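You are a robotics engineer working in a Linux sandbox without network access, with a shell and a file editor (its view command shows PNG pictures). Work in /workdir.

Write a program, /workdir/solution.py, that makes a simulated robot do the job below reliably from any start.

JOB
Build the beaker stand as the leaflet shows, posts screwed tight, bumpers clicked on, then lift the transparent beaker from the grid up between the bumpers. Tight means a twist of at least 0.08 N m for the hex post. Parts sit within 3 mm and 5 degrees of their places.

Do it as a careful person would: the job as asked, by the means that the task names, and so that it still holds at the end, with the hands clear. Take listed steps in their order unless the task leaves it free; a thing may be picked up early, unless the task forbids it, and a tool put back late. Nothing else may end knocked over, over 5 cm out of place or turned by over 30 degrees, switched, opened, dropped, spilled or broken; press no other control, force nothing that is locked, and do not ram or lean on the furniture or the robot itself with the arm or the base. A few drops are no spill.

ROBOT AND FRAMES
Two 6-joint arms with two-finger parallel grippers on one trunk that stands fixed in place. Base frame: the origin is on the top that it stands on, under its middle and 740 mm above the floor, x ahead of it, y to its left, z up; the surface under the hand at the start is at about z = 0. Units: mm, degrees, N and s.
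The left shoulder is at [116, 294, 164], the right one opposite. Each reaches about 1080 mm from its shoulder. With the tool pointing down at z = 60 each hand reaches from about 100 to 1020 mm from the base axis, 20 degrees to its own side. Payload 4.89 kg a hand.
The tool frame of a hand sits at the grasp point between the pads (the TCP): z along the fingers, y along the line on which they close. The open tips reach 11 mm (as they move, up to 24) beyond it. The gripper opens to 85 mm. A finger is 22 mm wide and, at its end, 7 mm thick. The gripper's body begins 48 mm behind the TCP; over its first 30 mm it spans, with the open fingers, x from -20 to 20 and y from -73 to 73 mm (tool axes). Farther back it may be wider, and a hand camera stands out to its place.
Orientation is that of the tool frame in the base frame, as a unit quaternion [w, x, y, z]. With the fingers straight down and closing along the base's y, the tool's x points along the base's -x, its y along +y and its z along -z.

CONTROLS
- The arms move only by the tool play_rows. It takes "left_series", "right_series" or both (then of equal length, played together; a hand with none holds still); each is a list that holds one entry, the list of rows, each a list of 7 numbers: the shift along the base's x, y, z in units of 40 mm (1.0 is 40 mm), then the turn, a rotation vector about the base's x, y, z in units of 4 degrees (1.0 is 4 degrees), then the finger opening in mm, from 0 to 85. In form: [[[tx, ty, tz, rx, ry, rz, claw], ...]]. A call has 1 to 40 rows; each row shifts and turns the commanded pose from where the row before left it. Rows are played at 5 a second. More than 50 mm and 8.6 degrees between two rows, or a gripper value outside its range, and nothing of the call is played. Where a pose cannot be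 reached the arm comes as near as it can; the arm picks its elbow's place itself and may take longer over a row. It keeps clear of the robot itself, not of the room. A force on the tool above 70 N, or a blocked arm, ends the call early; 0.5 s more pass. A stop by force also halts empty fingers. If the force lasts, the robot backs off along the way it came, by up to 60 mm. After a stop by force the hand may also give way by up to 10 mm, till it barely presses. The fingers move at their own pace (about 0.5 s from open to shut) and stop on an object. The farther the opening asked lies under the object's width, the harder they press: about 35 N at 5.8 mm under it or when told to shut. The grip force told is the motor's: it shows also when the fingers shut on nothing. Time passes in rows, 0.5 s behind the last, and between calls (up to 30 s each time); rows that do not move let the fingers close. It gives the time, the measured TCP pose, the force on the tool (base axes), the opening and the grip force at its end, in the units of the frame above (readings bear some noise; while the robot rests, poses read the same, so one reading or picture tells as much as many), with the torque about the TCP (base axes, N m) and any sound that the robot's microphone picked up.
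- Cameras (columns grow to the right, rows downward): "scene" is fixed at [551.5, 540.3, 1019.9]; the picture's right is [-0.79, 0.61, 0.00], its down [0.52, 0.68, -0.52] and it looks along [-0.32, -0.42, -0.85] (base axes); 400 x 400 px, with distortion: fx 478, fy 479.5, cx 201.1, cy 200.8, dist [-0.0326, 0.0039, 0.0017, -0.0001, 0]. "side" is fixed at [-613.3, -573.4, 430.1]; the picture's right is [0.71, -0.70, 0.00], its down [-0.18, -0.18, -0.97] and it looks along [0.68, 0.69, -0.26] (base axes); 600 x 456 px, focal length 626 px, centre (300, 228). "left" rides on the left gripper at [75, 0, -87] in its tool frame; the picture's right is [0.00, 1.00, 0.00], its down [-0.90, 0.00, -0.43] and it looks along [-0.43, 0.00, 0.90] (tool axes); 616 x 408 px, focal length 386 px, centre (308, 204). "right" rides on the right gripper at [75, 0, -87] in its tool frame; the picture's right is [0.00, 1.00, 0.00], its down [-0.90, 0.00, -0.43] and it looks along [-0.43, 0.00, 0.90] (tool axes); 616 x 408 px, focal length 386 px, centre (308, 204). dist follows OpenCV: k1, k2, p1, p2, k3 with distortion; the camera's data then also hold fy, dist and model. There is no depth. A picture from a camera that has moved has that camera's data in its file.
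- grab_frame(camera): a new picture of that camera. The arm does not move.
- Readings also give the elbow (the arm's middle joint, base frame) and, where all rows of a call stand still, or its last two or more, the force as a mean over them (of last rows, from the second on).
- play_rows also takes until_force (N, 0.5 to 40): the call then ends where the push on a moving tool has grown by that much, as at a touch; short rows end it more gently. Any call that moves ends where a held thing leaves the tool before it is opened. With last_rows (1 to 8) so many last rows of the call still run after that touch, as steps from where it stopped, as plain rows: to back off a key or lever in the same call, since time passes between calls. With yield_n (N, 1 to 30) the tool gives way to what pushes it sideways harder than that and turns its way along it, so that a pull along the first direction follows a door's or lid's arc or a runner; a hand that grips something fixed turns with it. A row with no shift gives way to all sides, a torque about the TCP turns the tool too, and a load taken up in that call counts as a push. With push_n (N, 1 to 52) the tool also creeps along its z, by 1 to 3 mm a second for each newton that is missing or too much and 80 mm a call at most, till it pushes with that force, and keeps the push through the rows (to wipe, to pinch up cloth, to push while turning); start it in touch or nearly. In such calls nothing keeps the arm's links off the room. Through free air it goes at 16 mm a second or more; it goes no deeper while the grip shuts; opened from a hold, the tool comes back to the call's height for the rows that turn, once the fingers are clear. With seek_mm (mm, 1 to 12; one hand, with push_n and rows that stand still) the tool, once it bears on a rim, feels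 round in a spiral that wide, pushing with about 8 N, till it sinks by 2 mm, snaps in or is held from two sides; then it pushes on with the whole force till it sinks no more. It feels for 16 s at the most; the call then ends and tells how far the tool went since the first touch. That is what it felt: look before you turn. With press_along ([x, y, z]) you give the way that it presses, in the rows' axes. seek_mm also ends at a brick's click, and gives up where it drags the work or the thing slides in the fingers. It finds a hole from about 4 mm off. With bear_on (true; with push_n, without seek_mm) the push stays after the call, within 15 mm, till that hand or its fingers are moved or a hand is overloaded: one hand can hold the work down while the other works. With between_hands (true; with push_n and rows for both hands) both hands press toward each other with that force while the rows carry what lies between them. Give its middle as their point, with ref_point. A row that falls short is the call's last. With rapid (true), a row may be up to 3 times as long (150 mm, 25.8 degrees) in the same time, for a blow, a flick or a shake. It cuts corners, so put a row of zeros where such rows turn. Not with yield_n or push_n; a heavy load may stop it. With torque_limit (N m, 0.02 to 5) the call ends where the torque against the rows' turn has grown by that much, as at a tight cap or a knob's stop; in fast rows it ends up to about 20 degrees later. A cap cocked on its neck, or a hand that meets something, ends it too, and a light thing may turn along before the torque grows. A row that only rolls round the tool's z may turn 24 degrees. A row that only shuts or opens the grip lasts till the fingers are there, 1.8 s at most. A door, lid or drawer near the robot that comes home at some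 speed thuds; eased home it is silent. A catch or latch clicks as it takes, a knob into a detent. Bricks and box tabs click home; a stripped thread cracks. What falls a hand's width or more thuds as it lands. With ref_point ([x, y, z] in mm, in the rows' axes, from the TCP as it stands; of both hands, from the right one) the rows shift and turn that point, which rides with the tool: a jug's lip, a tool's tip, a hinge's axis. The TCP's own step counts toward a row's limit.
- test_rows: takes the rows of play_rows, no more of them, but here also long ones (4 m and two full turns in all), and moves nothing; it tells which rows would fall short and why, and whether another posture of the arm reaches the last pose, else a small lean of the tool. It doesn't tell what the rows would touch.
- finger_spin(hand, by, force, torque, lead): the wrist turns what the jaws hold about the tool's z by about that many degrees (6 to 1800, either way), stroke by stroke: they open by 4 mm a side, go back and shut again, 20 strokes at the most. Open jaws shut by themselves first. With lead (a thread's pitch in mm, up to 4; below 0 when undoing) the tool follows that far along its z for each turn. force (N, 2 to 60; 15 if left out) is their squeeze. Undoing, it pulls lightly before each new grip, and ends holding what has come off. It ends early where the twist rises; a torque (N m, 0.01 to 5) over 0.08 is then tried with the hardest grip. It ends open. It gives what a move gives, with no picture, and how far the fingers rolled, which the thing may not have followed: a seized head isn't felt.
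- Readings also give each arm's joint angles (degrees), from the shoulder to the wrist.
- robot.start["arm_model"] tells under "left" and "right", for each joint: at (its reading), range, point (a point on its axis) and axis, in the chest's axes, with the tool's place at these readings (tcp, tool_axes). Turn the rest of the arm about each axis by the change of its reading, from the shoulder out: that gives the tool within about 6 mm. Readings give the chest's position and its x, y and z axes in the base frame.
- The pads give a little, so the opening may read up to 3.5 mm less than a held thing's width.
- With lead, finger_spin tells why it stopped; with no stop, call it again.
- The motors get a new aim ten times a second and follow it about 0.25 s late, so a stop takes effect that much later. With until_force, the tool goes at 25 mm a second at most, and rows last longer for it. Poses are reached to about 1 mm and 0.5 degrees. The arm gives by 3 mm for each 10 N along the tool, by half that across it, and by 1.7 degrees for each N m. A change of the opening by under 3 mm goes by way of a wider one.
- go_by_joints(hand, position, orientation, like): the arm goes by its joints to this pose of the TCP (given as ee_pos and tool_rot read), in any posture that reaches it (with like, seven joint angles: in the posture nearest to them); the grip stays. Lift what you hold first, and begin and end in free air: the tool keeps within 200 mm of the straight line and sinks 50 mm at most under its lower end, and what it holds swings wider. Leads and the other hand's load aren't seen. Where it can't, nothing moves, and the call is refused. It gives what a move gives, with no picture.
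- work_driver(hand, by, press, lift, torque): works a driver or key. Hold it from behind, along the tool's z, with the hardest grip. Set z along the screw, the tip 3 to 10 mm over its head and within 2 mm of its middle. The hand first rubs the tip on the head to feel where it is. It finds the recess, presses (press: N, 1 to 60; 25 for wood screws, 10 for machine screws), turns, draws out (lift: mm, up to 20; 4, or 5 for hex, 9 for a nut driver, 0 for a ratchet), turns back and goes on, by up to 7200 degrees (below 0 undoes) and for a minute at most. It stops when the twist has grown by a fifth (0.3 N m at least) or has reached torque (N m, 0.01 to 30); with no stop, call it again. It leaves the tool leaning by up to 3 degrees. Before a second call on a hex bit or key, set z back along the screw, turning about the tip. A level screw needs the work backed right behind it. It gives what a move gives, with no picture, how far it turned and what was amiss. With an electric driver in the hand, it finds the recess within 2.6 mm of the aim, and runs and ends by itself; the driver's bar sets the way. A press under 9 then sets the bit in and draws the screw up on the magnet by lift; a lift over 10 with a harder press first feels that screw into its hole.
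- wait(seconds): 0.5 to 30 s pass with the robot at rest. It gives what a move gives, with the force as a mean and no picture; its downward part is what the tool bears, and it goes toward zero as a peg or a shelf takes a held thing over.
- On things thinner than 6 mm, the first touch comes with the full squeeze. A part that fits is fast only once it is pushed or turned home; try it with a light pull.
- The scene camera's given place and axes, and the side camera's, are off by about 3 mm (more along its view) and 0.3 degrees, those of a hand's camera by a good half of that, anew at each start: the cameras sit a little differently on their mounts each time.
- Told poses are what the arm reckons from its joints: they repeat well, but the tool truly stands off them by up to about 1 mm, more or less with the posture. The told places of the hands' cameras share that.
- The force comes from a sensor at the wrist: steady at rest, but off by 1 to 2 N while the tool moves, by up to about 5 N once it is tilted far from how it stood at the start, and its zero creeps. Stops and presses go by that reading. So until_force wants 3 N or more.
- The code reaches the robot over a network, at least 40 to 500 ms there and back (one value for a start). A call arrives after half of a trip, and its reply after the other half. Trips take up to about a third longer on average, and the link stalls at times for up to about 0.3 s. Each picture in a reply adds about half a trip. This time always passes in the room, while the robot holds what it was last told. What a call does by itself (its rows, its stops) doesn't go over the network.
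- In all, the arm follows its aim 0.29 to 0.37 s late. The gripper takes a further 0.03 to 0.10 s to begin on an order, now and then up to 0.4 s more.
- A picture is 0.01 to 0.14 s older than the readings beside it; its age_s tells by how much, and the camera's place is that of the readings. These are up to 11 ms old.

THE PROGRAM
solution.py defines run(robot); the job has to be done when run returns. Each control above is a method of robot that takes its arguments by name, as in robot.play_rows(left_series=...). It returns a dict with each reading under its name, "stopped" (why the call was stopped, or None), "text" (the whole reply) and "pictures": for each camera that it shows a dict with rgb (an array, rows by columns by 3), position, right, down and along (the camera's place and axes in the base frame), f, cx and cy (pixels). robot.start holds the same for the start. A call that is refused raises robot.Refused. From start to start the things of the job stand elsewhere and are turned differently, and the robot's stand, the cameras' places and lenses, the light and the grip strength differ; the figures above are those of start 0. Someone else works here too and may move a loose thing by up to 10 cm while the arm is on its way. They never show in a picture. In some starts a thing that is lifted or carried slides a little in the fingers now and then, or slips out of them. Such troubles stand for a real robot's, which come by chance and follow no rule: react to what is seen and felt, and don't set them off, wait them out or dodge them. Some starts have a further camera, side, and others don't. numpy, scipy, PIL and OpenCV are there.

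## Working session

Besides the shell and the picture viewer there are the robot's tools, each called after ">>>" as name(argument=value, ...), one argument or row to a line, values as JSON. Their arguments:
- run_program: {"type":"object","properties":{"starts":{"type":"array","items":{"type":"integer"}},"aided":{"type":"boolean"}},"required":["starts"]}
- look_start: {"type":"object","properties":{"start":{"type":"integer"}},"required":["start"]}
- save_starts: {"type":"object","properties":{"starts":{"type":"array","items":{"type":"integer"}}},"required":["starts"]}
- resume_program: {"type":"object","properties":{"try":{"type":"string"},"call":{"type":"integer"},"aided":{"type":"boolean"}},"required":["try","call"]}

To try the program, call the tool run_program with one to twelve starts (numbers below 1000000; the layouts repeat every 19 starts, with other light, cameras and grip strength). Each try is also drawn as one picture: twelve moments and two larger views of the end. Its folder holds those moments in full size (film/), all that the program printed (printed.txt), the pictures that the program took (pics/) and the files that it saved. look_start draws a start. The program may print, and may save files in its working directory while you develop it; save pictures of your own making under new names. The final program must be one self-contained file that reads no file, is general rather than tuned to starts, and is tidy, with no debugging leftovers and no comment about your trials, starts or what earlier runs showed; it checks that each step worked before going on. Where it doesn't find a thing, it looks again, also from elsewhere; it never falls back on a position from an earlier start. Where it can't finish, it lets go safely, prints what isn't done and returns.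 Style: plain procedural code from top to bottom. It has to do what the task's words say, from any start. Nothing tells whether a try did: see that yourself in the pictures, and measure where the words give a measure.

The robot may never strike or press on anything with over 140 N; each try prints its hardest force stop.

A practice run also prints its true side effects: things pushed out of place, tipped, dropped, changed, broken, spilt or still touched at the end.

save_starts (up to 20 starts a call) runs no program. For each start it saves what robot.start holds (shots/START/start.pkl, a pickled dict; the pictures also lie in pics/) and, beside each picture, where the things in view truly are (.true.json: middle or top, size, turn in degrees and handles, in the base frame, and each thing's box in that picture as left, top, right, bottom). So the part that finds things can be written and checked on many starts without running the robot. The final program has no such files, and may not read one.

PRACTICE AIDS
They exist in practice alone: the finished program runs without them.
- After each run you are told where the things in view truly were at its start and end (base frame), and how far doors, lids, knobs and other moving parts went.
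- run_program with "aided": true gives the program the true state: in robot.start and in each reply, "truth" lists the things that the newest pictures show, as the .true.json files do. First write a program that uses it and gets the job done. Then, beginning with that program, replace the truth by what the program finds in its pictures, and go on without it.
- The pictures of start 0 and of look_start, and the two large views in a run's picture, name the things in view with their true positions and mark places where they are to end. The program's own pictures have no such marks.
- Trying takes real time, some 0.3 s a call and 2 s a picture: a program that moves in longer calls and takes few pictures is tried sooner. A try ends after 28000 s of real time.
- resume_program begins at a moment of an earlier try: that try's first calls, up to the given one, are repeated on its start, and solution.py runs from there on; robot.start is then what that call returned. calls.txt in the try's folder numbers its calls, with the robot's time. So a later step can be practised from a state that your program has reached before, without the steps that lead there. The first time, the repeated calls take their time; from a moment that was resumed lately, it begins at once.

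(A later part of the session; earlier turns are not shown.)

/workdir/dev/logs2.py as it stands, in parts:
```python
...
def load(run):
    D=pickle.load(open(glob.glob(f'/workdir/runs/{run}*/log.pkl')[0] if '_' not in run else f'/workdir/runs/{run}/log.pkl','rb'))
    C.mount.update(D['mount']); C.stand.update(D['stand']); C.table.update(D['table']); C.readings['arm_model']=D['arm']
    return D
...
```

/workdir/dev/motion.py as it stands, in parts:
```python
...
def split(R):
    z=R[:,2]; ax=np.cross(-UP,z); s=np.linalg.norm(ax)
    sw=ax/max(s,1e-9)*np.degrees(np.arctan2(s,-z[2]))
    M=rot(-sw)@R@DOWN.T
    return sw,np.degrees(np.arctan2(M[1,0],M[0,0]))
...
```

```bash
cd /workdir && cat src/c_view.py src/f_deck.py src/g_beaker.py; cat dev/hook.py dev/logs2.py dev.sh build.sh dev/show.sh
```

```text
# ---------------------------------------------------------------- pictures

def mounted(view, error):
    """The view with its camera's place corrected by a mounting error (mm, degrees)."""
    eye, axes = view["told"]
    return dict(view, eye=eye + error[:3] @ axes, axes=turn(error[3:]) @ axes)


def view_of(hand, reply):
    picture = reply["pictures"][hand]
    axes = Rotation.from_matrix([picture[name] for name in ("right", "down", "along")]).as_matrix()
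    view = dict(hand=hand, rgb=np.asarray(picture["rgb"], np.float32), f=picture["f"],
                centre=np.array([picture["cx"], picture["cy"]]) - 0.5,
                told=(np.array(picture["position"], float), axes))
    return mounted(view, mount[hand])


def look(robot, hand):
    return with_edges(view_of(hand, noted(robot.grab_frame(camera=hand))), readings[hand + "_opening"])


def project(view, points):
    local = (np.asarray(points) - view["eye"]) @ view["axes"].T
    return view["centre"] + view["f"] * local[..., :2] / np.maximum(local[..., 2:], 1e-3)


def sample(image, pixels):
    """The image's values at these pixels; zero outside."""
    flat = np.asarray(pixels, np.float32).reshape(-1, 2)
    padded = np.zeros((-(-len(flat) // 1024) * 1024, 2), np.float32)
    padded[:len(flat)] = np.clip(flat, -5, 5000)
    values = cv2.remap(image, padded.reshape(-1, 1024, 2), None, cv2.INTER_LINEAR)
    values = values.reshape(len(padded), -1)[:len(flat)]
    return values.reshape(np.shape(pixels)[:-1] + image.shape[2:])


# ------------------------------------------------------- perforated plates

def dark_holes(view, frame, reach):
    """Middles (mm, in the frame's plane) of the hole-sized dark spots around its origin."""
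    steps = np.arange(-reach, reach, 0.5)
    pixels = project(view, placed(frame, lifted(mesh(steps, steps))))
    grey = cv2.GaussianBlur(sample(view["rgb"].mean(axis=2), pixels), (0, 0), 1.0)
    ground = cv2.morphologyEx(grey, cv2.MORPH_CLOSE, np.ones((15, 15), np.uint8))
    dark = (ground - grey) / (ground + 8)
    blob = cv2.GaussianBlur(dark, (0, 0), 3.0) - cv2.GaussianBlur(dark, (0, 0), 7.0)
    peaks = np.argwhere((blob == cv2.dilate(blob, np.ones((13, 13), np.uint8))) & (blob > 0.03))
    window = mesh(np.arange(-7, 8), np.arange(-7, 8))
    holes = []
    for i, j in peaks[((peaks >= 7) & (peaks < len(steps) - 7)).all(axis=1)]:
        patch = dark[i - 7:i + 8, j - 7:j + 8]
        weight = np.clip(patch / patch.max() - 0.3, 0, 0.4)
        middle = (weight[..., None] * window).sum(axis=(0, 1)) / weight.sum()
        holes.append(((i, j) + middle) * 0.5 - reach)
    return np.reshape(holes, (-1, 2))


def grown_lattice(holes, seed, steps):
    """Indices and whole-number coordinates of the holes in one lattice with the seed."""
    coords = (holes - holes[seed]) @ np.linalg.inv(steps)
    members = np.array([seed])
    for radius in (1.5, 2.3, 3.2, 4.5, 6, 8, 11, 15, 20, 26):
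        nodes = np.round(coords)
        near = np.flatnonzero((np.abs(coords - nodes).max(axis=1) < 0.11)
                              & (np.linalg.norm(nodes, axis=1) < radius))
        company = cKDTree(nodes[near]).query_ball_point(nodes[near], 1.5, return_length=True)
        members = near[company >= 4]
        if len(members) < 5:
            break
        mapping, _ = cv2.findHomography(holes[members], nodes[members])
        if mapping is None:
            break
        coords = cv2.perspectiveTransform(holes[None], mapping)[0]
    return members, np.round(coords[members])


def fitted_frame(view, frame, points, pixels):
    """The frame near this one in which these points show at these pixels."""
    def moved(x):
        return frame[0] + x[:3], turn(x[3:]) @ frame[1]

    def misfit(x):
        return (project(view, placed(moved(x), points)) - pixels).ravel()

    return moved(least_squares(misfit, np.zeros(6), loss="soft_l1", f_scale=0.4).x)


def lattices(view, frame, reach):
    """The hole lattices near the frame's plane, largest first: frame, nodes and pixels of each."""
    holes = dark_holes(view, frame, reach)
    if len(holes) < 16:
        return []
    distance, index = cKDTree(holes).query(holes, 5)
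    offsets = holes[index[:, 1:]] - holes[:, None]
    seeds = ((np.abs(distance[:, 1:] - PITCH) < 3).all(axis=1)
             & (np.linalg.norm(offsets.sum(axis=1), axis=1) < 1.2))
    found = []
    while seeds.any():
        seed = np.argmax(seeds)
        seeds[seed] = False
        first = offsets[seed, 0]
        second = offsets[seed, np.argmax(offsets[seed] @ [-first[1], first[0]])]
        if abs(unit(first) @ unit(second)) > 0.25:
            continue
        members, nodes = grown_lattice(holes, seed, np.array([first, second]))
        if len(members) < 16:
            continue
        seeds[members] = False
        pixels = project(view, placed(frame, lifted(holes[members])))
        guess = placed(frame, lifted(holes[seed])), frame[1] @ yawed(heading(first))
        found.append((fitted_frame(view, guess, lifted(nodes * PITCH), pixels), nodes, pixels))
    return sorted(found, key=lambda lattice: -len(lattice[1]))


def matched_holes(view, frame, nodes, reach):
    """The holes of a plate that lies within half a pitch of the frame: points and pixels."""
    points, pixels = np.zeros((0, 3)), np.zeros((0, 2))
    for own, own_nodes, own_pixels in lattices(view, frame, reach):
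        local = within(frame, placed(own, lifted(own_nodes * PITCH)))
        whole = np.round(local[:, :2] / PITCH)
        good = ((cKDTree(nodes).query(whole)[0] == 0) & (np.abs(local[:, 2]) < 8)
                & (np.abs(local[:, :2] - whole * PITCH).max(axis=1) < 5.5))
        if good.mean() > 0.8:
            points = np.vstack([points, lifted(whole[good] * PITCH)])
            pixels = np.vstack([pixels, own_pixels[good]])
    return points, pixels


def plate_in(view, near):
    """The frame of the stand, from the base plate's rows of holes and its end with the studs."""
    for (origin, rot), nodes, _ in lattices(view, (at_height(near, PLATE_TOP), np.eye(3)), 330):
        if tilt(rot[:, 2]) > 4 or abs(origin[2] - PLATE_TOP) > 10:
            continue
        frame = origin, yawed(wrapped(heading(rot[:, 0]), 90))
        whole = np.round(within(frame, placed((origin, rot), lifted(nodes * PITCH)))[:, :2] / PITCH)
        rows, columns = [values[counts >= 4] for values, counts in
                         (np.unique(whole[:, k], return_counts=True) for k in (0, 1))]
        if len(rows) and len(columns) > 12 and np.ptp(rows) == 12:
            middle = placed(frame, lifted(PITCH * np.array([rows.min() + 6, columns.max() - 6])))
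            return middle, frame[1]
    return None


def calibrate(hand, views, frame):
    """Fits the hand camera's mounting error and the stand's frame to views of the base plate."""
    seen = [(view, *matched_holes(view, frame, PLATE_NODES, 200)) for view in views]
    seen = [item for item in seen if len(item[1]) >= 30]
    if len(seen) < 3:
        raise Trouble("the base plate does not show well enough")

    def plate(x):
        return frame[0] + x[6:9], yawed(x[9]) @ frame[1]

    def misfit(x):
        errors = [(project(mounted(view, x[:6]), placed(plate(x), points)) - pixels).ravel()
                  / np.sqrt(len(points)) / 0.6 for view, points, pixels in seen]
        return np.concatenate(errors + [x[:3] / 2, x[3:6] / 0.2, [(plate(x)[0][2] - PLATE_TOP) / 0.7]])

    x = least_squares(misfit, np.zeros(10)).x
    mount[hand], stand[hand] = x[:6], plate(x)


# --------------------------------------------------------- finding the decks

DECK_HALF, DECK_THICK, TAB_THICK, TAB_HALF, TAB_HIGH = 69.85, 3.0, 3.0, 35.5, 14.5


def deck_edges():
    """The edges of a deck: its rim and round holes, its square holes, its tabs on the x sides."""
    rim, holes, tabs = [], [], []
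    for quarter in range(4):
        rot = yawed(90 * quarter)
        rim += pieces(rot @ [DECK_HALF, -DECK_HALF, 0], rot @ [DECK_HALF, DECK_HALF, 0], [UP, UP], SIDES)
        for angle in range(0, 360, 30):
            out, along = yawed(angle).T[:2]
            rim.append([lifted(CORNERS[quarter]) + 4.6 * out, 2.4 * along, UP, UP, (FOOT, 0, 0)])
        out, along = rot.T[:2]
        for middle in lifted(DECK_NODES * PITCH) + 2.3 * out:
            holes.append([middle, 4 * along, UP, UP, (SHOULDER, 0, 0)])
            holes.append([middle - DECK_THICK * UP, 4 * along, -out, -out, (SHOULDER, 0, 0)])
    for side in (-1, 1):
        for x, face in ((DECK_HALF - TAB_THICK, -1), (DECK_HALF, 1)):
            normal = (side * face, 0, 0)
            tabs += pieces((side * x, -TAB_HALF, TAB_HIGH), (side * x, TAB_HALF, TAB_HIGH), [UP, normal], SIDES)
            for y in (-TAB_HALF, TAB_HALF):
                tabs += pieces((side * x, y, 0), (side * x, y, TAB_HIGH), [normal, (0, y, 0)], FOOT)
    return np.array(rim), np.array(rim + holes), np.array(tabs)


DECK_RIM, DECK_FACE, DECK_TABS = deck_edges()


def edge_share(views, edges, frame):
    total = sum(edge_sums(view, edges, frame[0][None], frame[1][None], "soft") for view in views)[:, 0, :2]
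    return (total[0] / (total[1] + 10)).mean()


def deck_match(views, origins, rots, layer):
    total = np.zeros((2, len(origins), 4))
    for view in views:
        if shown(view, placed((origins[0], rots[0]), lifted(CORNERS))).any():
            total += edge_sums(view, DECK_FACE, origins, rots, layer)
    shares = (total[0] / (total[1] + 10))[:, :3]
    return np.exp(np.log(np.maximum(shares, -0.05) + 0.1).mean(axis=1)) - 0.1


def decks_in(view, near, reach):
    """The frames of the decks near this frame; which sides have the tabs is left open."""
    decks = []
    for frame, nodes, pixels in lattices(view, near, reach):
        if len(nodes) < 25:
            continue
        middles = grid(*(np.arange(nodes[:, k].max() - 7, nodes[:, k].min() + 8) for k in (0, 1)))
        inside = [(np.abs(nodes - middle) <= 5).all(axis=1) for middle in middles]
        rated = [(edge_share([view], DECK_RIM, (placed(frame, lifted(middle * PITCH)), frame[1]))
                  - 0.02 * (~own).sum(), k) for k, (middle, own) in enumerate(zip(middles, inside))
                 if own.mean() > 0.9]
        if rated and max(rated)[0] > 0.12:
            k = max(rated)[1]
            own = nodes - middles[k]
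            square = cKDTree(DECK_NODES).query(own)[0] == 0
            guess = placed(frame, lifted(middles[k] * PITCH)), frame[1]
            decks.append(fitted_frame(view, guess, lifted(own[square] * PITCH), pixels[square]))
    return decks


def with_tabs(views, frame):
    """Which of the two decks it is, and its frame with the x axis toward a tab."""
    frames = [frame, (frame[0], frame[1] @ yawed(90))]
    points = grid((-68.5, 68.5), (-25, -10, 10, 25), (8, 14))
    navy = [sum(sample(view["colours"]["navy"], project(view, placed(each, points))).sum(axis=0)
                for view in views) for each in frames]
    navy = [blue / (seen + 1) for blue, seen in navy]
    if max(navy) > 0.3:
        return dict(kind="pinned deck", frame=frames[np.argmax(navy)])
    return dict(kind="plain deck", frame=max(frames, key=lambda each: edge_share(views, DECK_TABS, each)))


def find_decks(views, middle, reach, heights):
    frames = [frame for view in views for z in heights for frame in
              decks_in(view, (at_height(view["eye"] if reach > 330 else middle, z), np.eye(3)), min(reach, 330))]
    frames.sort(key=lambda frame: -deck_match(views, frame[0][None], frame[1][None], "soft")[0])
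    decks = []
    for frame in frames:
        if all(np.linalg.norm(frame[0] - deck["frame"][0]) > 45 for deck in decks):
            frame, score = best_pose(lambda o, r: deck_match(views, o, r, "sharp"), frame, np.eye(6) * 0.4, rounds=8, count=80)
            decks.append(dict(with_tabs(views, frame), score=score))
    return decks


# -------------------------------------------------------- finding the beaker

def rim_edges():
    """The lip of the beaker, whose foot is the origin and whose spout points along x."""
    edges = []
    for radius, section in ((39.2, SIDES), (36.3, FOOT)):
        for angle in range(45, 320, 6):
            out, along = yawed(angle).T[:2]
            edges.append([radius * out + 79.7 * UP, 4 * along, UP, UP, (section, 0, 0)])
    return np.array(edges)


BEAKER_RIM, HANDLE_FOOT = rim_edges(), np.array([-66.0, 0.0, 34.5])


def handle_match(views, origins, rots, layer):
    return outline_match(views, "handle", origins + rots @ HANDLE_FOOT, rots, layer)


def beaker_match(views, origins, rots, layer):
    rim = sum(edge_sums(view, BEAKER_RIM, origins, rots, layer) for view in views).sum(axis=2)
    return np.sqrt(np.maximum(rim[0] / (rim[1] + 100), 0) * np.maximum(handle_match(views, origins, rots, layer), 0))


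def find_beaker(views, spots, floors):
    """The likeliest beaker, from its dark handle and the lip beside it, as a list of one or none."""
    guesses = upright_guesses(views, "handle", spots, np.add(floors, HANDLE_FOOT[2]))
    rots = np.array([yawed(angle) for angle in np.arange(0, 360, 1.5)])
    spread = np.diag([1.0, 1.0, 1.0, 0, 0, 1.0])[[0, 1, 2, 5]]
    found = []
    for handle in best_of(views, "handle", guesses, 8):
        origins = handle["frame"][0] - rots @ HANDLE_FOOT
        k = np.argmax(beaker_match(views, origins, rots, "soft"))
        frame, _ = best_pose(lambda o, r: beaker_match(views, o, r, "soft"), (origins[k], rots[k]), spread)
        frame, score = best_pose(lambda o, r: beaker_match(views, o, r, "sharp"), frame, spread / 2)
        found.append(dict(kind="beaker", frame=frame, score=score))
    return sorted(found, key=lambda beaker: -beaker["score"])[:1]


# ======================= dev logging =======================
import pickle, time, sys, traceback
np.set_printoptions(precision=1, suppress=True)
_LOG=[]; _CALLS=[0]; _STACK=[]
def _p(*a): print('[%d]'%_CALLS[0],*a,flush=True)
def _fmt(part):
    f=part['frame']; return '%s %s t%.0f y%.0f s%.2f'%(part['kind'],centre_of(part).round(1),tilt(f[1][:,2]),heading(f[1][:,0]),part.get('score',0))
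class _R:
    def __init__(s,r): s.r=r; s.start=r.start; s.Refused=r.Refused
    def __getattr__(s,n):
        def f(**k):
            _CALLS[0]+=1
            r=getattr(s.r,n)(**k)
            if n=='grab_frame':
                h=k['camera']; pic=dict(r['pictures'][h]); pic['rgb']=cv2.imencode('.jpg',np.asarray(pic['rgb']),[cv2.IMWRITE_JPEG_QUALITY,97,cv2.IMWRITE_JPEG_SAMPLING_FACTOR,cv2.IMWRITE_JPEG_SAMPLING_FACTOR_444])[1]
                _LOG.append(dict(call=_CALLS[0],hand=h,pic=pic,truth=r.get('truth'),stack=list(_STACK),S={a:b for a,b in readings.items() if a not in('pictures','truth','text')},held={a:dict(b) for a,b in held.items()},fitted=list(fitted),loose=list(loose)))
            elif n=='test_rows':
                if 'every row' not in r['text']: _p('  test:',r['text'].replace('\n',' | ')[:150])
            else:
                h='left' if 'left_series' in k or k.get('hand')=='left' else 'right'
                extra=[l[:70] for l in r['text'].split('\n') if l and not l.startswith(('clock','left_','right_','chest')) and 'joints allow' not in l and not l.startswith(('head pan','stops so far'))]
                if extra: _p('  ',_STACK[-1:],h[0],r[h+'_ee_pos'],'F',r[h+'_force'],'o',r[h+'_opening'],extra)
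            return r
        return f
def _wrap(name,before=None,after=None):
    g=globals()[name]
    def w(*a,**k):
        _STACK.append(name)
        try:
            if before: before(*a,**k)
            r=g(*a,**k)
            if after: after(r,*a,**k)
            return r
        finally: _STACK.pop()
    globals()[name]=w
def _held(hand):
    f=held[hand]['frame']; return '%s %s ax %s w%.1f'%(held[hand]['kind'],f[0],np.round(f[1][:,2],3).tolist(),held[hand]['width'])
def _tool(hand):
    p,R=tool(hand); l,y=lean_and_yaw(R); return '%s %s lean %s yaw %.0f'%(hand,p,l[:2],y)
def _state(*a,**k):
    _STATES[_CALLS[0]]=pickle.dumps(dict(mount=mount,stand=stand,table=table,loose=loose,fitted=fitted,held=held,jaws=jaws,nudge=nudge,doubts=doubts,arm=readings['arm_model']))
_STATES={}
_wrap('find_stand',None,lambda r,robot:_p('stand',[(h,stand[h][0],round(heading(stand[h][1][:,0]),2)) for h in HANDS]))
_wrap('survey',lambda robot,*a:_p('SURVEY',a))
_wrap('take_stock',None,lambda r,views,middle,reach,*k:_p('stock cpu%.0f'%time.process_time(),'; '.join(_fmt(p) for p in loose if apart(centre_of(p),middle)<reach)))
_wrap('fetch',lambda robot,part:(_state(),_p('FETCH t%.0f'%readings['clock'],_fmt(part))))
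_wrap('resighted',None,lambda r,views,part,*a:_p('  resighted',_STACK[-2],_fmt(r),'moved',centre_of(r)-centre_of(part)))
_wrap('take_hold',None,lambda r,robot,hand,*a:_p('  hold',_tool(hand),_held(hand)))
_wrap('seat',lambda robot,hand,place:_p('  seat',place),lambda r,robot,hand,place:_p('  seated',_tool(hand),'off',in_hand(hand)['frame'][0]-goal_at(hand,held[hand]['kind'],place)[0],r,'nudge',nudge[hand]))
for _n in ('views_around','grasp','park','hemmed_in','hand_over','put_aside','screw_tight','press_home','recover','lower','hover_over','verify','clear_the_way','set_down'):
    if _n in globals(): _wrap(_n,(lambda n:lambda *a,**k:_p('  '+n))(_n) if _n in('hand_over','put_aside','press_home','recover','verify') else None)
_NAMES={'hex post':'hex post','spacer':'brass spacer','bumper':'guide bumper','plain deck':'plain deck','pinned deck':'pinned deck','beaker':'small transparent beaker'}
def _truth_held(r,robot,hand,*a):
    if held[hand]['kind']=='beaker': return
    T=_LOG[-1]['truth']
    if not T: return _p('  inhand slid',held[hand]['frame'][0]-_BEFORE[0])
    part=dict(held[hand],frame=joined(tool(hand),held[hand]['frame'])); c=centre_of(part)
    own=[t for t in T if t['name']==_NAMES[part['kind']]]
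    if own:
        t=min(own,key=lambda t:np.linalg.norm(np.array(t['centre'])-c))
        _p('  inhand',_fmt(part),'slid',held[hand]['frame'][0]-_BEFORE[0],'truth-c',np.array(t['centre'])-c,'yaw',t['yaw'],'tilt',t['tilt'])
_BEFORE=[0]
_wrap('check_hold',lambda robot,hand,*a:_BEFORE.__setitem__(0,held[hand]['frame'][0]),_truth_held)
_run=run
def run(robot):
    R=_R(robot)
    try:
        if 'RESUME' in globals():
            st=pickle.loads(RESUME); noted(robot.start); readings['arm_model']=st['arm']; _CALLS[0]=RESUME_AT
            for n in ('mount','stand','table','held','jaws','nudge'): globals()[n].update(st[n])
            loose[:]=st['loose']; fitted[:]=st['fitted']; doubts[:]=st['doubts']
            noted(R.wait(seconds=0.5))
            globals()['find_stand']=lambda r:None
            sv=survey
            def sv2(r): globals()['survey']=sv
            globals()['survey']=sv2
            bd=build; first=[1]
            def bd2(r,k):
                if missing(k) or not first: first.clear(); bd(r,k)
            globals()['build']=bd2
            pk=park; n=[0]
            def park2(r,h):
                n[0]+=1
                if n[0]>2: pk(r,h)
            globals()['park']=park2
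        _run(R)
    finally:
        pickle.dump(dict(log=_LOG,mount=mount,stand=stand,table=table,states=_STATES,arm=readings.get('arm_model')),open('log.pkl','wb'))
        print('cpu %.0f pictures %d calls %d'%(time.process_time(),len(_LOG),_CALLS[0]))
        print(' '*1400)
import sys; sys.path.insert(0,'/workdir/dev')
import pickle,numpy as np,cv2,glob
import core as C
from logs import mont
np.set_printoptions(precision=1,suppress=True)
def load(run):
    D=pickle.load(open(glob.glob(f'/workdir/runs/{run}*/log.pkl')[0] if '_' not in run else f'/workdir/runs/{run}/log.pkl','rb'))
    C.mount.update(D['mount']); C.stand.update(D['stand']); C.table.update(D['table']); C.readings['arm_model']=D['arm']
    return D
def rgb(e): return cv2.imdecode(e['pic']['rgb'],1)
def view(e):
    pic=dict(e['pic'],rgb=rgb(e)); h=e['hand']; C.readings.update(e['S'])
    return C.with_edges(C.view_of(h,{'pictures':{h:pic}}),e['S'][h+'_opening'])
def state(e):
    C.readings.update(e['S']); C.loose[:]=e['loose']; C.fitted[:]=e['fitted']; C.held.clear(); C.held.update(e['held'])
def between(D,a,b): return [e for e in D['log'] if a<=e['call']<=b]
if __name__=='__main__':
    D=load(sys.argv[1]); E=between(D,int(sys.argv[2]),int(sys.argv[3]))
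    n=len(E); mont([rgb(e) for e in E],min(n,3 if n<10 else 4),scale=0.75 if n<10 else 0.55,labels=['%d %s'%(e['call'],e['stack'][-1:]) for e in E])
    for e in E:
        if len(sys.argv)>4: print(e['call'],[(t['centre'],t['yaw'],t['tilt']) for t in e['truth'] or [] if sys.argv[4] in t['name']])
#!/bin/bash
# dev.sh [RUN CALL]: solution.py = sources + logging hook (+ saved state to resume from)
cd /workdir; ./build.sh; cat dev/core.py dev/hook.py > solution.py
if [ -n "$1" ]; then python3 - "$1" "$2" <<'P'
import sys,pickle
D=pickle.load(open(f'/workdir/runs/{sys.argv[1]}/log.pkl','rb'))
import zlib,base64
open('/workdir/solution.py','a').write('\nimport zlib,base64\nRESUME=zlib.decompress(base64.b64decode(%r))\nRESUME_AT=%s\n'%(base64.b64encode(zlib.compress(D['states'][int(sys.argv[2])])),sys.argv[2]))
P
fi
python3 -c "import ast;ast.parse(open('/workdir/solution.py').read())" && python3 -c "import runpy;runpy.run_path('/workdir/solution.py')"
#!/bin/bash
cd /workdir; cat src/[a-y]_*.py > dev/core.py
#!/bin/bash
# show.sh RUN [width]: compact log
grep -av '^$' /workdir/runs/$1/printed.txt | grep -av "^  \|Traceback" | sed -e "s/'head pan, tilt: [^']*',\? \?//; s/'stops so far[^']*',\? \?//" | grep -av " \[\]$" | sed -e "s/stopped in row \([0-9]*\) (\(left\|right\) hand): /r\1 /" -e "s/the force on the tool changed by as mu[c]*[h ]*[a-z ]*/touch/" -e 's/ hand would fall short//' | awk '/ test: /{n++; if(n<=2)print; next} {if(n>2)print "   ("n" tests)"; n=0; print}' | cut -c1-${2:-200}
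```

```bash
cd /workdir && python3 - <<'P'
import pickle,numpy as np
s=pickle.load(open('shots/0/start.pkl','rb'))
for h in ('left','right'):
    print(h)
    for k,v in s['arm_model'][h].items(): print(' ',k,v)
P
cat tmp/tab.py; python3 tmp/tab.py 0 | head -40; grep -a "test:" runs/019_start0/printed.txt | cut -c1-220 | sed 's/\[[0-9]*\]//; s/row [0-9]*/row N/' | sort | uniq -c | sort -rn | head -20
```

```text
left
  at [-23.97, 0.15, 0.0, 103.73, 103.88, 90.0, -23.98]
  range [[-170.0, 170.0], [-95.0, 112.0], [0.0, 0.0], [2.0, 164.0], [-66.0, 273.0], [-170.0, 170.0], [-175.0, 175.0]]
  point [[60.0, 420.0, 0.0], [116.1, 293.9, 0.0], [116.1, 293.9, 0.0], [63.8, 414.0, 425.0], [411.6, 568.7, 331.0], [463.2, 452.6, 331.0], [554.5, 493.3, 231.0]]
  axis [[0.0, 0.0, -1.0], [-0.4063, 0.9137, 0.0], [0.0, 0.0, 0.0], [-0.4063, 0.9137, 0.0], [0.4063, -0.9137, 0.0], [0.9137, 0.4063, 0.0], [0.0, 0.0, 1.0]]
  slides [False, False, False, False, False, False, False]
  tcp [554.6, 493.3, 89.0]
  tool_axes [[-1.0, 0.0, 0.0], [0.0, 1.0, 0.0], [0.0, 0.0, -1.0]]
right
  at [29.14, 7.87, 0.0, 88.66, 96.58, 90.02, 29.04]
  range [[-170.0, 170.0], [-95.0, 112.0], [0.0, 0.0], [2.0, 164.0], [-66.0, 273.0], [-170.0, 170.0], [-175.0, 175.0]]
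  point [[60.0, -420.0, 0.0], [-7.2, -299.5, 0.0], [-7.2, -299.5, 0.0], [107.4, -385.5, 421.0], [447.6, -195.9, 376.4], [385.8, -85.0, 376.4], [473.2, -36.3, 276.5]]
  axis [[0.0, 0.0, 1.0], [-0.4869, 0.8735, 0.0], [0.0, 0.0, 0.0], [-0.4869, 0.8735, 0.0], [0.4869, -0.8735, 0.0], [-0.8735, -0.4869, -0.0007], [0.0008, 0.0, -1.0]]
  slides [False, False, False, False, False, False, False]
  tcp [473.3, -36.3, 134.4]
  tool_axes [[-1.0, -0.0017, -0.0008], [-0.0017, 1.0, 0.0], [0.0008, 0.0, -1.0]]
import json,glob,pickle,sys
for i in map(int,sys.argv[1:]):
    T={}
    for f in glob.glob(f'shots/{i}/pics/*.true.json'):
        for t in json.load(open(f))['things']:
            T[(t['name'],tuple(t['centre']))]=t
    d=pickle.load(open(f'shots/{i}/start.pkl','rb'))
    print('==',i,'L',d['left_ee_pos'],'R',d['right_ee_pos'],'chest',d['chest position'],d['chest axes'][0], list(d['pictures']))
    by={}
    for k in sorted(T):
        t=T[k]
        s='(%d,%d,%d'%tuple(t['centre'])
        if t['name'] in('plain deck','pinned deck','small transparent beaker','hex post') or t['tilt']: s+=' y%d'%t['yaw']
        if t['tilt']: s+=' t%d z%s'%(t['tilt'],t['foot_top_z'])
        by.setdefault(t['name'],[]).append(s+')')
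    for n in by: print('  ',n,' '.join(by[n]))
== 0 L [554.6, 493.0, 253.0] R [473.2, -36.4, 298.6] chest [-0.0, -0.0, 164.0] [1.0, -0.0002, 0.0] ['scene', 'right', 'left', 'side']
   brass spacer (62,190,35) (157,58,35) (337,233,41) (381,83,35)
   guide bumper (108,135,11) (119,-77,11) (119,25,11) (161,104,11)
   hex post (186,195,44 y-90) (241,195,44 y-90) (279,187,44 y70) (351,195,44 y-90)
   parts bin (548,510,63)
   pinned deck (274,-330,22 y-129 t8 z[0.0, 44.0])
   plain deck (261,432,22 y-170 t10 z[0.0, 45.0])
   small transparent beaker (253,-123,72 y35)
     50    test: left hand would fall short: row N, 6 (row 5: the arm would meet the robot's body; short by 11.0 mm and 0.0 degrees; no clear posture reaches the last 
     43    test: left hand would fall short: row N, 9 (row 8: the arm would meet the robot's body; short by 10.0 mm and 0.0 degrees; no clear posture reaches the last 
     43    test: left hand would fall short: row N, 7 (row 6: the arm would meet the robot's body; short by 11.0 mm and 0.0 degrees; no clear posture reaches the last 
     40    test: left hand would fall short: row N, 8 (row 7: the arm would meet the robot's body; short by 11.0 mm and 0.0 degrees; no clear posture reaches the last 
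     39    test: left hand would fall short: row N, 8 (row 7: the arm would meet the robot's body; short by 10.0 mm and 0.0 degrees; no clear posture reaches the last 
     38    test: left hand would fall short: row N, 5 (row 4: the arm would meet the robot's body; short by 11.0 mm and 0.0 degrees; no clear posture reaches the last 
     38    test: left hand would fall short: row N, 11 (row 10: the arm would meet the robot's body; short by 11.0 mm and 0.0 degrees; no clear posture reaches the la
     32    test: right hand would fall short: row N, 6, 7, 8, 9 (row 5: the arm would meet the other arm; short by 82.0 mm and 4.0 degrees; no clear posture reaches th
     31    test: left hand would fall short: row N, 9 (row 8: the arm would meet the robot's body; short by 11.0 mm and 0.0 degrees; no clear posture reaches the last 
     29    test: left hand would fall short: row N, 10 (row 9: the arm would meet the robot's body; short by 11.0 mm and 0.0 degrees; no clear posture reaches the last
     28    test: left hand would fall short: row N, 4 (row 3: the arm would meet the robot's body; short by 12.0 mm and 0.0 degrees; no clear posture reaches the last 
     26    test: right hand would fall short: row N, 6, 7, 8, 9 (row 5: the arm would meet the other arm; short by 82.0 mm and 2.0 degrees; no clear posture reaches th
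     25    test: left hand would fall short: row N, 11 (row 10: the arm would meet the robot's body; short by 10.0 mm and 0.0 degrees; no clear posture reaches the la
     25    test: left hand would fall short: row N, 10 (row 9: the arm would meet the robot's body; short by 10.0 mm and 0.0 degrees; no clear posture reaches the last
     23    test: left hand would fall short: row N, 4 (row 3: the arm would meet the robot's body; short by 11.0 mm and 0.0 degrees; no clear posture reaches the last 
     22    test: left hand would fall short: row N, 5 (row 4: the arm would meet the robot's body; short by 12.0 mm and 0.0 degrees; no clear posture reaches the last 
     19    test: left hand would fall short: row N, 5 (row 4: the arm would meet the robot's body; short by 13.0 mm and 0.0 degrees; no clear posture reaches the last 
     19    test: left hand would fall short: row N, 4 (row 3: the arm would meet the robot's body; short by 13.0 mm and 0.0 degrees; no clear posture reaches the last 
     18    test: left hand would fall short: row N, 4 (row 3: the arm would meet the robot's body; short by 10.0 mm and 0.0 degrees; no clear posture reaches the last 
     17    test: right hand would fall short: row N, 6, 7, 8 (row 5: the arm would meet the other arm; short by 42.0 mm and 5.0 degrees; no clear posture reaches the l
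```

View /workdir/start0/pics/000_side.png

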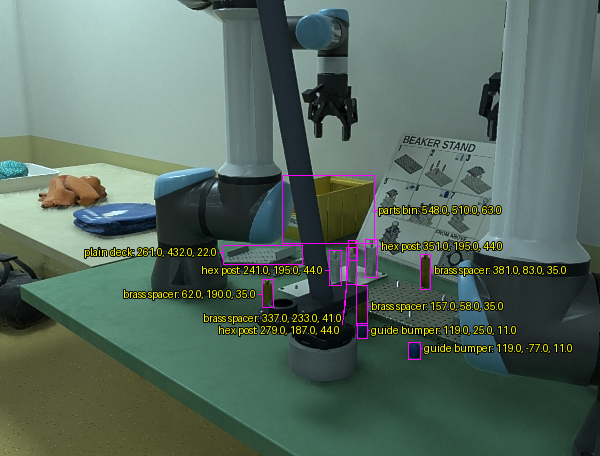

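View /workdir/start0/pics/000_scene.png

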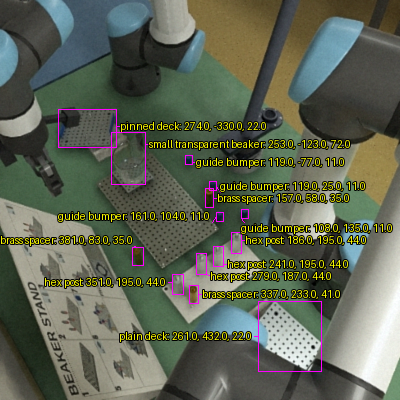

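```bash
cd /workdir && python3 - <<'P'
import json,glob,numpy as np
for i in range(19):
    T={}
    for f in glob.glob(f'shots/{i}/pics/*.true.json'):
        for t in json.load(open(f))['things']:
            T[(t['name'],tuple(t['centre']))]=t
    out=[]
    n={}
    for (name,c),t in sorted(T.items()):
        n[name]=n.get(name,0)+1
        if name in('brass spacer','guide bumper','hex post'):
            d=min(np.hypot(c[0]-60,c[1]-420),np.hypot(c[0]-60,c[1]+420))
            if d<290 or np.hypot(c[0],c[1])<135 or t['tilt']>5 or c[0]>480: out.append('%s(%d,%d,%d t%d) base%d pole%d'%(name.split()[1][:4],*c,t['tilt'],d,np.hypot(c[0],c[1])))
    print(i,[n.get(k,0) for k in('hex post','brass spacer','guide bumper')],'; '.join(out))
P
grep -a "test:" runs/019_start0/printed.txt | head -3 | cut -c1-400; grep -rn "test_rows" dev/x*.py | head
```

```text
0 [4, 4, 4] spac(62,190,35 t0) base230 pole199; bump(108,135,11 t0) base289 pole172; bump(119,25,11 t0) base399 pole121; post(186,195,44 t0) base257 pole269; post(241,195,44 t0) base288 pole310
1 [4, 4, 4] spac(517,90,35 t0) base563 pole524; post(342,-16,22 t70) base492 pole342
2 [4, 4, 4] spac(121,52,35 t0) base373 pole131; bump(131,-173,11 t0) base257 pole217
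3 [4, 4, 4] spac(499,215,35 t0) base484 pole543
4 [4, 4, 4] spac(501,21,35 t0) base594 pole501; spac(535,128,35 t0) base557 pole550; spac(541,378,35 t0) base482 pole659; bump(176,167,11 t0) base278 pole242; post(267,233,44 t0) base278 pole354
5 [4, 4, 4] spac(61,99,35 t0) base321 pole116; spac(507,-17,35 t0) base601 pole507; spac(538,162,35 t0) base543 pole561; bump(124,53,11 t0) base372 pole134
6 [4, 4, 4] spac(447,207,9 t90) base441 pole492; spac(481,-104,35 t0) base526 pole492
7 [4, 4, 4] spac(57,85,35 t0) base335 pole102; spac(497,35,35 t0) base582 pole498; spac(517,286,35 t0) base476 pole590
8 [4, 4, 4] spac(191,-169,35 t0) base283 pole255; spac(542,212,35 t0) base524 pole581
9 [4, 4, 4] spac(58,-67,35 t0) base353 pole88; bump(99,-220,11 t0) base203 pole241; bump(154,-185,11 t0) base253 pole240
10 [4, 4, 4] spac(498,-61,35 t0) base566 pole501; spac(514,111,35 t0) base549 pole525; spac(515,313,35 t0) base467 pole602; spac(524,72,35 t0) base580 pole528; bump(266,-225,11 t0) base283 pole348
11 [4, 4, 4] spac(106,201,35 t0) base223 pole227; spac(494,-13,35 t0) base594 pole494; spac(539,68,35 t0) base594 pole543
12 [4, 4, 4] spac(511,222,35 t0) base492 pole557; spac(564,205,35 t0) base547 pole600; bump(129,15,11 t0) base410 pole129
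13 [4, 4, 4] spac(73,46,35 t0) base374 pole86; spac(445,88,20 t70) base508 pole453; spac(574,181,35 t0) base566 pole601
14 [4, 4, 4] spac(224,231,35 t0) base250 pole321; spac(522,67,35 t0) base581 pole526
15 [4, 4, 4] spac(108,72,35 t0) base351 pole129; spac(165,180,35 t0) base261 pole244
16 [4, 4, 4] spac(119,183,35 t0) base244 pole218; spac(495,98,35 t0) base541 pole504; bump(203,-172,11 t0) base286 pole266; bump(230,-246,11 t0) base243 pole336
17 [4, 4, 4] spac(193,249,35 t0) base216 pole315
18 [4, 4, 4] spac(82,-88,35 t0) base332 pole120; bump(217,-207,11 t0) base264 pole299; post(529,29,10 t90) base610 pole529
[256]   test: left hand would fall short: row 3, 4 (row 3: the arm would meet the robot's body; short by 89.0 mm and 26.0 degrees; no clear posture reaches the last
[257]   test: left hand would fall short: row 4, 5 (row 4: the arm would meet the robot's body; short by 64.0 mm and 23.0 degrees; no clear posture reaches the last
[258]   test: left hand would fall short: row 3, 4 (row 3: the arm would meet the robot's body; short by 106.0 mm and 26.0 degrees; no clear posture reaches the las
```

```bash
cd /workdir && for r in 016_start1 016_start2 016_start3 016_start4 016_start6 016_start13 017_start2 017_start13 017_start3 017_start6 019_start9 019_start0 019_start1 019_start18; do echo "== $r: holds $(grep -ac '  hold ' runs/$r/printed.txt) slipped $(grep -ac 'slipped' runs/$r/printed.txt) ; slides: $(grep -a 'inhand' runs/$r/printed.txt | sed -n 's/.*slid \[\([^]]*\)\].*/\1/p' | awk '{printf "%d ", $3}')"; done; dev/show.sh 019_start1 170 | grep -av "resighted\|stock\|test" | head -90
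```

```text
== 016_start1: holds 8 slipped 0 ; slides: 
== 016_start2: holds 10 slipped 0 ; slides: 
== 016_start3: holds 4 slipped 3 ; slides: 
== 016_start4: holds 14 slipped 1 ; slides: 
== 016_start6: holds 4 slipped 0 ; slides: 
== 016_start13: holds 1 slipped 3 ; slides: 
== 017_start2: holds 16 slipped 0 ; slides: -1 -1 0 0 0 1 1 0 0 0 2 1 0 1 0 -1 
== 017_start13: holds 16 slipped 0 ; slides: 1 -1 0 0 0 1 -1 0 0 -1 0 0 4 -1 1 0 -2 -1 
== 017_start3: holds 16 slipped 0 ; slides: 0 0 0 0 0 0 -1 0 0 0 -1 0 0 1 0 1 0 0 -2 
== 017_start6: holds 10 slipped 0 ; slides: 0 -1 1 3 0 1 -1 19 0 2 -7 7 
== 019_start9: holds 23 slipped 2 ; slides: 0 -1 1 0 3 -3 -13 -4 0 0 0 -1 -15 -3 0 -5 0 0 -2 -2 0 0 
== 019_start0: holds 9 slipped 0 ; slides: -1 -1 0 1 0 0 0 0 -1 0 
== 019_start1: holds 10 slipped 3 ; slides: -1 0 -7 0 0 14 36 10 -1 1 0 1 
== 019_start18: holds 3 slipped 0 ; slides: 0 -1 -1 
[58] stand [('left', array([ 367.7, -100.2,   12. ]), np.float64(0.04)), ('right', array([367.6, -98.8,  12.5]), np.float64(0.15))]
[58] SURVEY ()
[120] FETCH t127 hex post [340.2  44.9  42.4] t0 y30 s0.32
[138]   hold left [340.1  44.7  58.6] lean [ 0.1 -0. ] yaw -0 hex post [-0.2 -0.  53.5] ax [0.0, 0.0, -1.0] w19.3
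[139]   seat [ 50.8 -50.8]
[143]   inhand hex post [ 418.6 -150.4   97.3] t0 y-30 s0.00 slid [-0.  0. -1.] truth-c [ 0.4 -0.6 -0.3] yaw -149.0 tilt 0
[145]    ['lower'] l [418.3, -150.9, 76.4] F [-0.6, -0.2, -1.0] o 19.3 ['r19 touch']
[146]   inhand hex post [ 418.4 -151.1   61.9] t0 y-30 s0.00 slid [ 0. -0. -0.] truth-c [0.6 0.1 0.1] yaw -149.0 tilt 0
[147]   seated left [ 418.7 -150.5   68.9] lean [ 0.1 -0.1] yaw -60 off [0.4 0.4 4.4] False nudge [0. 0. 0.]
Trying again: the left hand stopped short: it is held back
[149]   recover
[150] FETCH t206 hex post [285.4  44.7  43.4] t0 y30 s0.37
[168]   hold left [285.7  44.2  43.4] lean [0.1 0.1] yaw -61 hex post [ 0.4 -0.  38.7] ax [0.002, -0.0, -1.0] w19.3
[169]   seat [ 50.8 -50.8]
Trying again: the left hand stopped short: it is held back
[172]   recover
[173]   put_aside
[177]   inhand hex post [203.9  48.1  85. ] t0 y30 s0.00 slid [-0.  0. -7.] truth-c [ 0.1 -0.1  4. ] yaw -90.0 tilt 3
[179]    ['lower'] l [204.2, 47.2, 28.0] F [-1.1, -0.3, 0.4] o 18.7 ['r27 touch']
[181] FETCH t263 hex post [450.5  44.9  42.9] t0 y30 s0.45
[199]   hold left [450.9  44.7  44.7] lean [-0.   0.2] yaw -59 hex post [ 0.2 -0.  39.8] ax [0.001, -0.0, -1.0] w19.3
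[200]   seat [ 50.8 -50.8]
Trying again: the left hand stopped short: it is held back
[203]   recover
[204]   put_aside
[208]   inhand hex post [491.5 168.3  78.5] t0 y60 s0.00 slid [-0.  0. -0.] truth-c [ 3.5 -2.3 12.5] yaw -59.0 tilt 12
[210]    ['lower'] l [492.5, 167.3, 28.7] F [-0.2, -0.3, 0.4] o 19.3 ['r34 touch']
[212] FETCH t322 hex post [204.  48.  38.] t0 y30 s0.50
[230]   hold left [204.1  49.   38.1] lean [0.2 0. ] yaw -59 hex post [ 0.6 -0.  39. ] ax [0.003, 0.0, -1.0] w19.3
[231]   seat [ 50.8 -50.8]
[235]   inhand hex post [ 419.9 -152.1   99.9] t1 y30 s0.00 slid [ 0.  0. -0.] truth-c [ 20.1 -34.9  -9.9] yaw -141.0 tilt 85
[237]    ['lower'] l [419.8, -152.8, 100.8] F [1.2, -2.0, 1.6] o 18.7 ['r2 touch']
[238]   inhand hex post [ 419.5 -152.2   85.8] t0 y30 s0.00 slid [-0.1 -0.  14. ] truth-c [ -0.5   1.2 -31.8] yaw -150.0 tilt 0
[240]    ['seat'] l [422.0, -163.9, 99.5] F [2.6, 4.1, 8.0] o 18.7 ['the left tool went since the first touch: [2.1, -11.2, -1.2]']
[245]   inhand hex post [ 418.8 -151.9   62. ] t0 y30 s0.00 slid [-0.1  0.  36. ] truth-c [ 0.2  0.9 -8. ] yaw 169.0 tilt 0
[247]    ['lower'] l [418.3, -150.9, 116.8] F [-0.7, -0.9, 0.8] o 18.7 ['r14 touch']
[248]   inhand hex post [ 417.8 -150.3   55.8] t0 y30 s0.00 slid [-0.  0. 10.] truth-c [ 1.2 -0.7 -1.8] yaw 169.0 tilt 0
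[248]   seated left [ 418.3 -150.9  116.8] lean [0.1 0.2] yaw -60 off [-0.7  0.7  5.8] False nudge [0. 0. 0.]
[251]    ['screw_tight'] l [419.0, -150.6, 65.7] F [-0.7, -0.4, -0.6] o 32.0 ['fingers rolled: 983.0', 'strokes: 8', 'stopped: the twist at the wrist rose to the torque a
[252] FETCH t462 hex post [492. 168.  38.] t0 y60 s0.50
[270]   hold left [488.8 168.9  38.2] lean [0.3 0.1] yaw -29 hex post [-0.1 -0.  39.5] ax [0.003, 0.0, -1.0] w19.3
[271]   seat [50.8 50.8]
[274]    ['hover_over'] l [443.3, 27.1, 149.4] F [-0.7, 0.1, 0.0] o 0.0 ['r10 the held thing left the tool; the comma']
Trying again: the hex post slipped out of the fingers
[274]   recover
[275] FETCH t502 hex post [339.8 -12.7  16.2] t82 y-90 s0.30
[293]   hold left [347.2  13.8  30.5] lean [-19.4   2.8] yaw -99 hex post [12.9 -0.  18.7] ax [-1.0, -0.0, 0.004] w22.0
[294]   hand_over
[296]    ['hand_over'] l [348.6, 13.5, 248.9] F [-0.3, -1.5, -0.8] o 0.0 ['heard: thud', 'r8 the held thing left the tool; the comman']
Trying again: the hex post slipped out of the fingers
[296]   recover
[297] FETCH t542 hex post [ 684.8 -484.4   27.9] t74 y70 s0.29
Trying again: a closer look shows no hex post there
[311]   recover
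[312] SURVEY ()
[374] FETCH t625 hex post [ 398.2 -178.8   22.4] t90 y110 s0.32
Trying again: a closer look shows no hex post there
[388]   recover
[389] FETCH t683 hex post [223.  -11.5   8.7] t91 y-98 s0.38
Trying again: the fingers did not shut on the hex post
[410]   recover
[411] FETCH t730 hex post [519.7 148.3   8.5] t89 y86 s0.42
[429]   hold left [495.7 154.2  31.1] lean [-12.1   0.9] yaw -4 hex post [13.5  0.  23. ] ax [-1.0, 0.0, -0.0] w20.0
[430]   hand_over
[436]   inhand hex post [428.2 -30.8 251.6] t44 y-71 s0.00 slid [ 0.7 -0.2 -1.2] truth-c [-0.2 -2.2  0.4] yaw -57.0 tilt 45
[440]   hold right [428.6 -40.9 263.5] lean [43.8  0.4] yaw 74 hex post [ 0.4  0.  54.8] ax [-0.001, -0.0, -1.0] w20.9
[444]   seat [50.8 50.8]
[447]    ['hover_over'] r [418.9, -48.2, 114.3] F [0.0, 1.4, 0.7] o 0.0 ['heard: thud', 'r14 the held thing left the tool; the comm']
Trying again: the hex post slipped out of the fingers
[447]   recover
[448] FETCH t798 hex post [  42.5 -482.5   13.5] t121 y-13 s0.29
Trying again: the right hand finds no place to look from
[455]   recover
[456] FETCH t806 hex post [  42.5 -482.5   13.5] t121 y-13 s0.29
Trying again: the right hand finds no place to look from
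[463]   recover
[464] FETCH t814 hex post [225.6 -11.   12.8] t100 y-130 s0.29
Trying again: there is no room to take hold of the hex post
[480]   recover
[480] FETCH t849 hex post [215.4 -15.4   8.1] t90 y27 s0.45
Trying again: there is no room to take hold of the hex post
[494]   recover
[494] FETCH t882 hex post [214.7 -14.2   9.7] t90 y-129 s0.46
Trying again: the fingers did not shut on the hex post
[513]   recover
[514] SURVEY ()
[578] FETCH t991 hex post [361.  -87.1  22.5] t91 y-83 s0.37
Trying again: there is no room to take hold of the hex post
[606]   recover
[606] FETCH t1066 bumper [206.4 -47.2  10.3] t0 y0 s0.53
```

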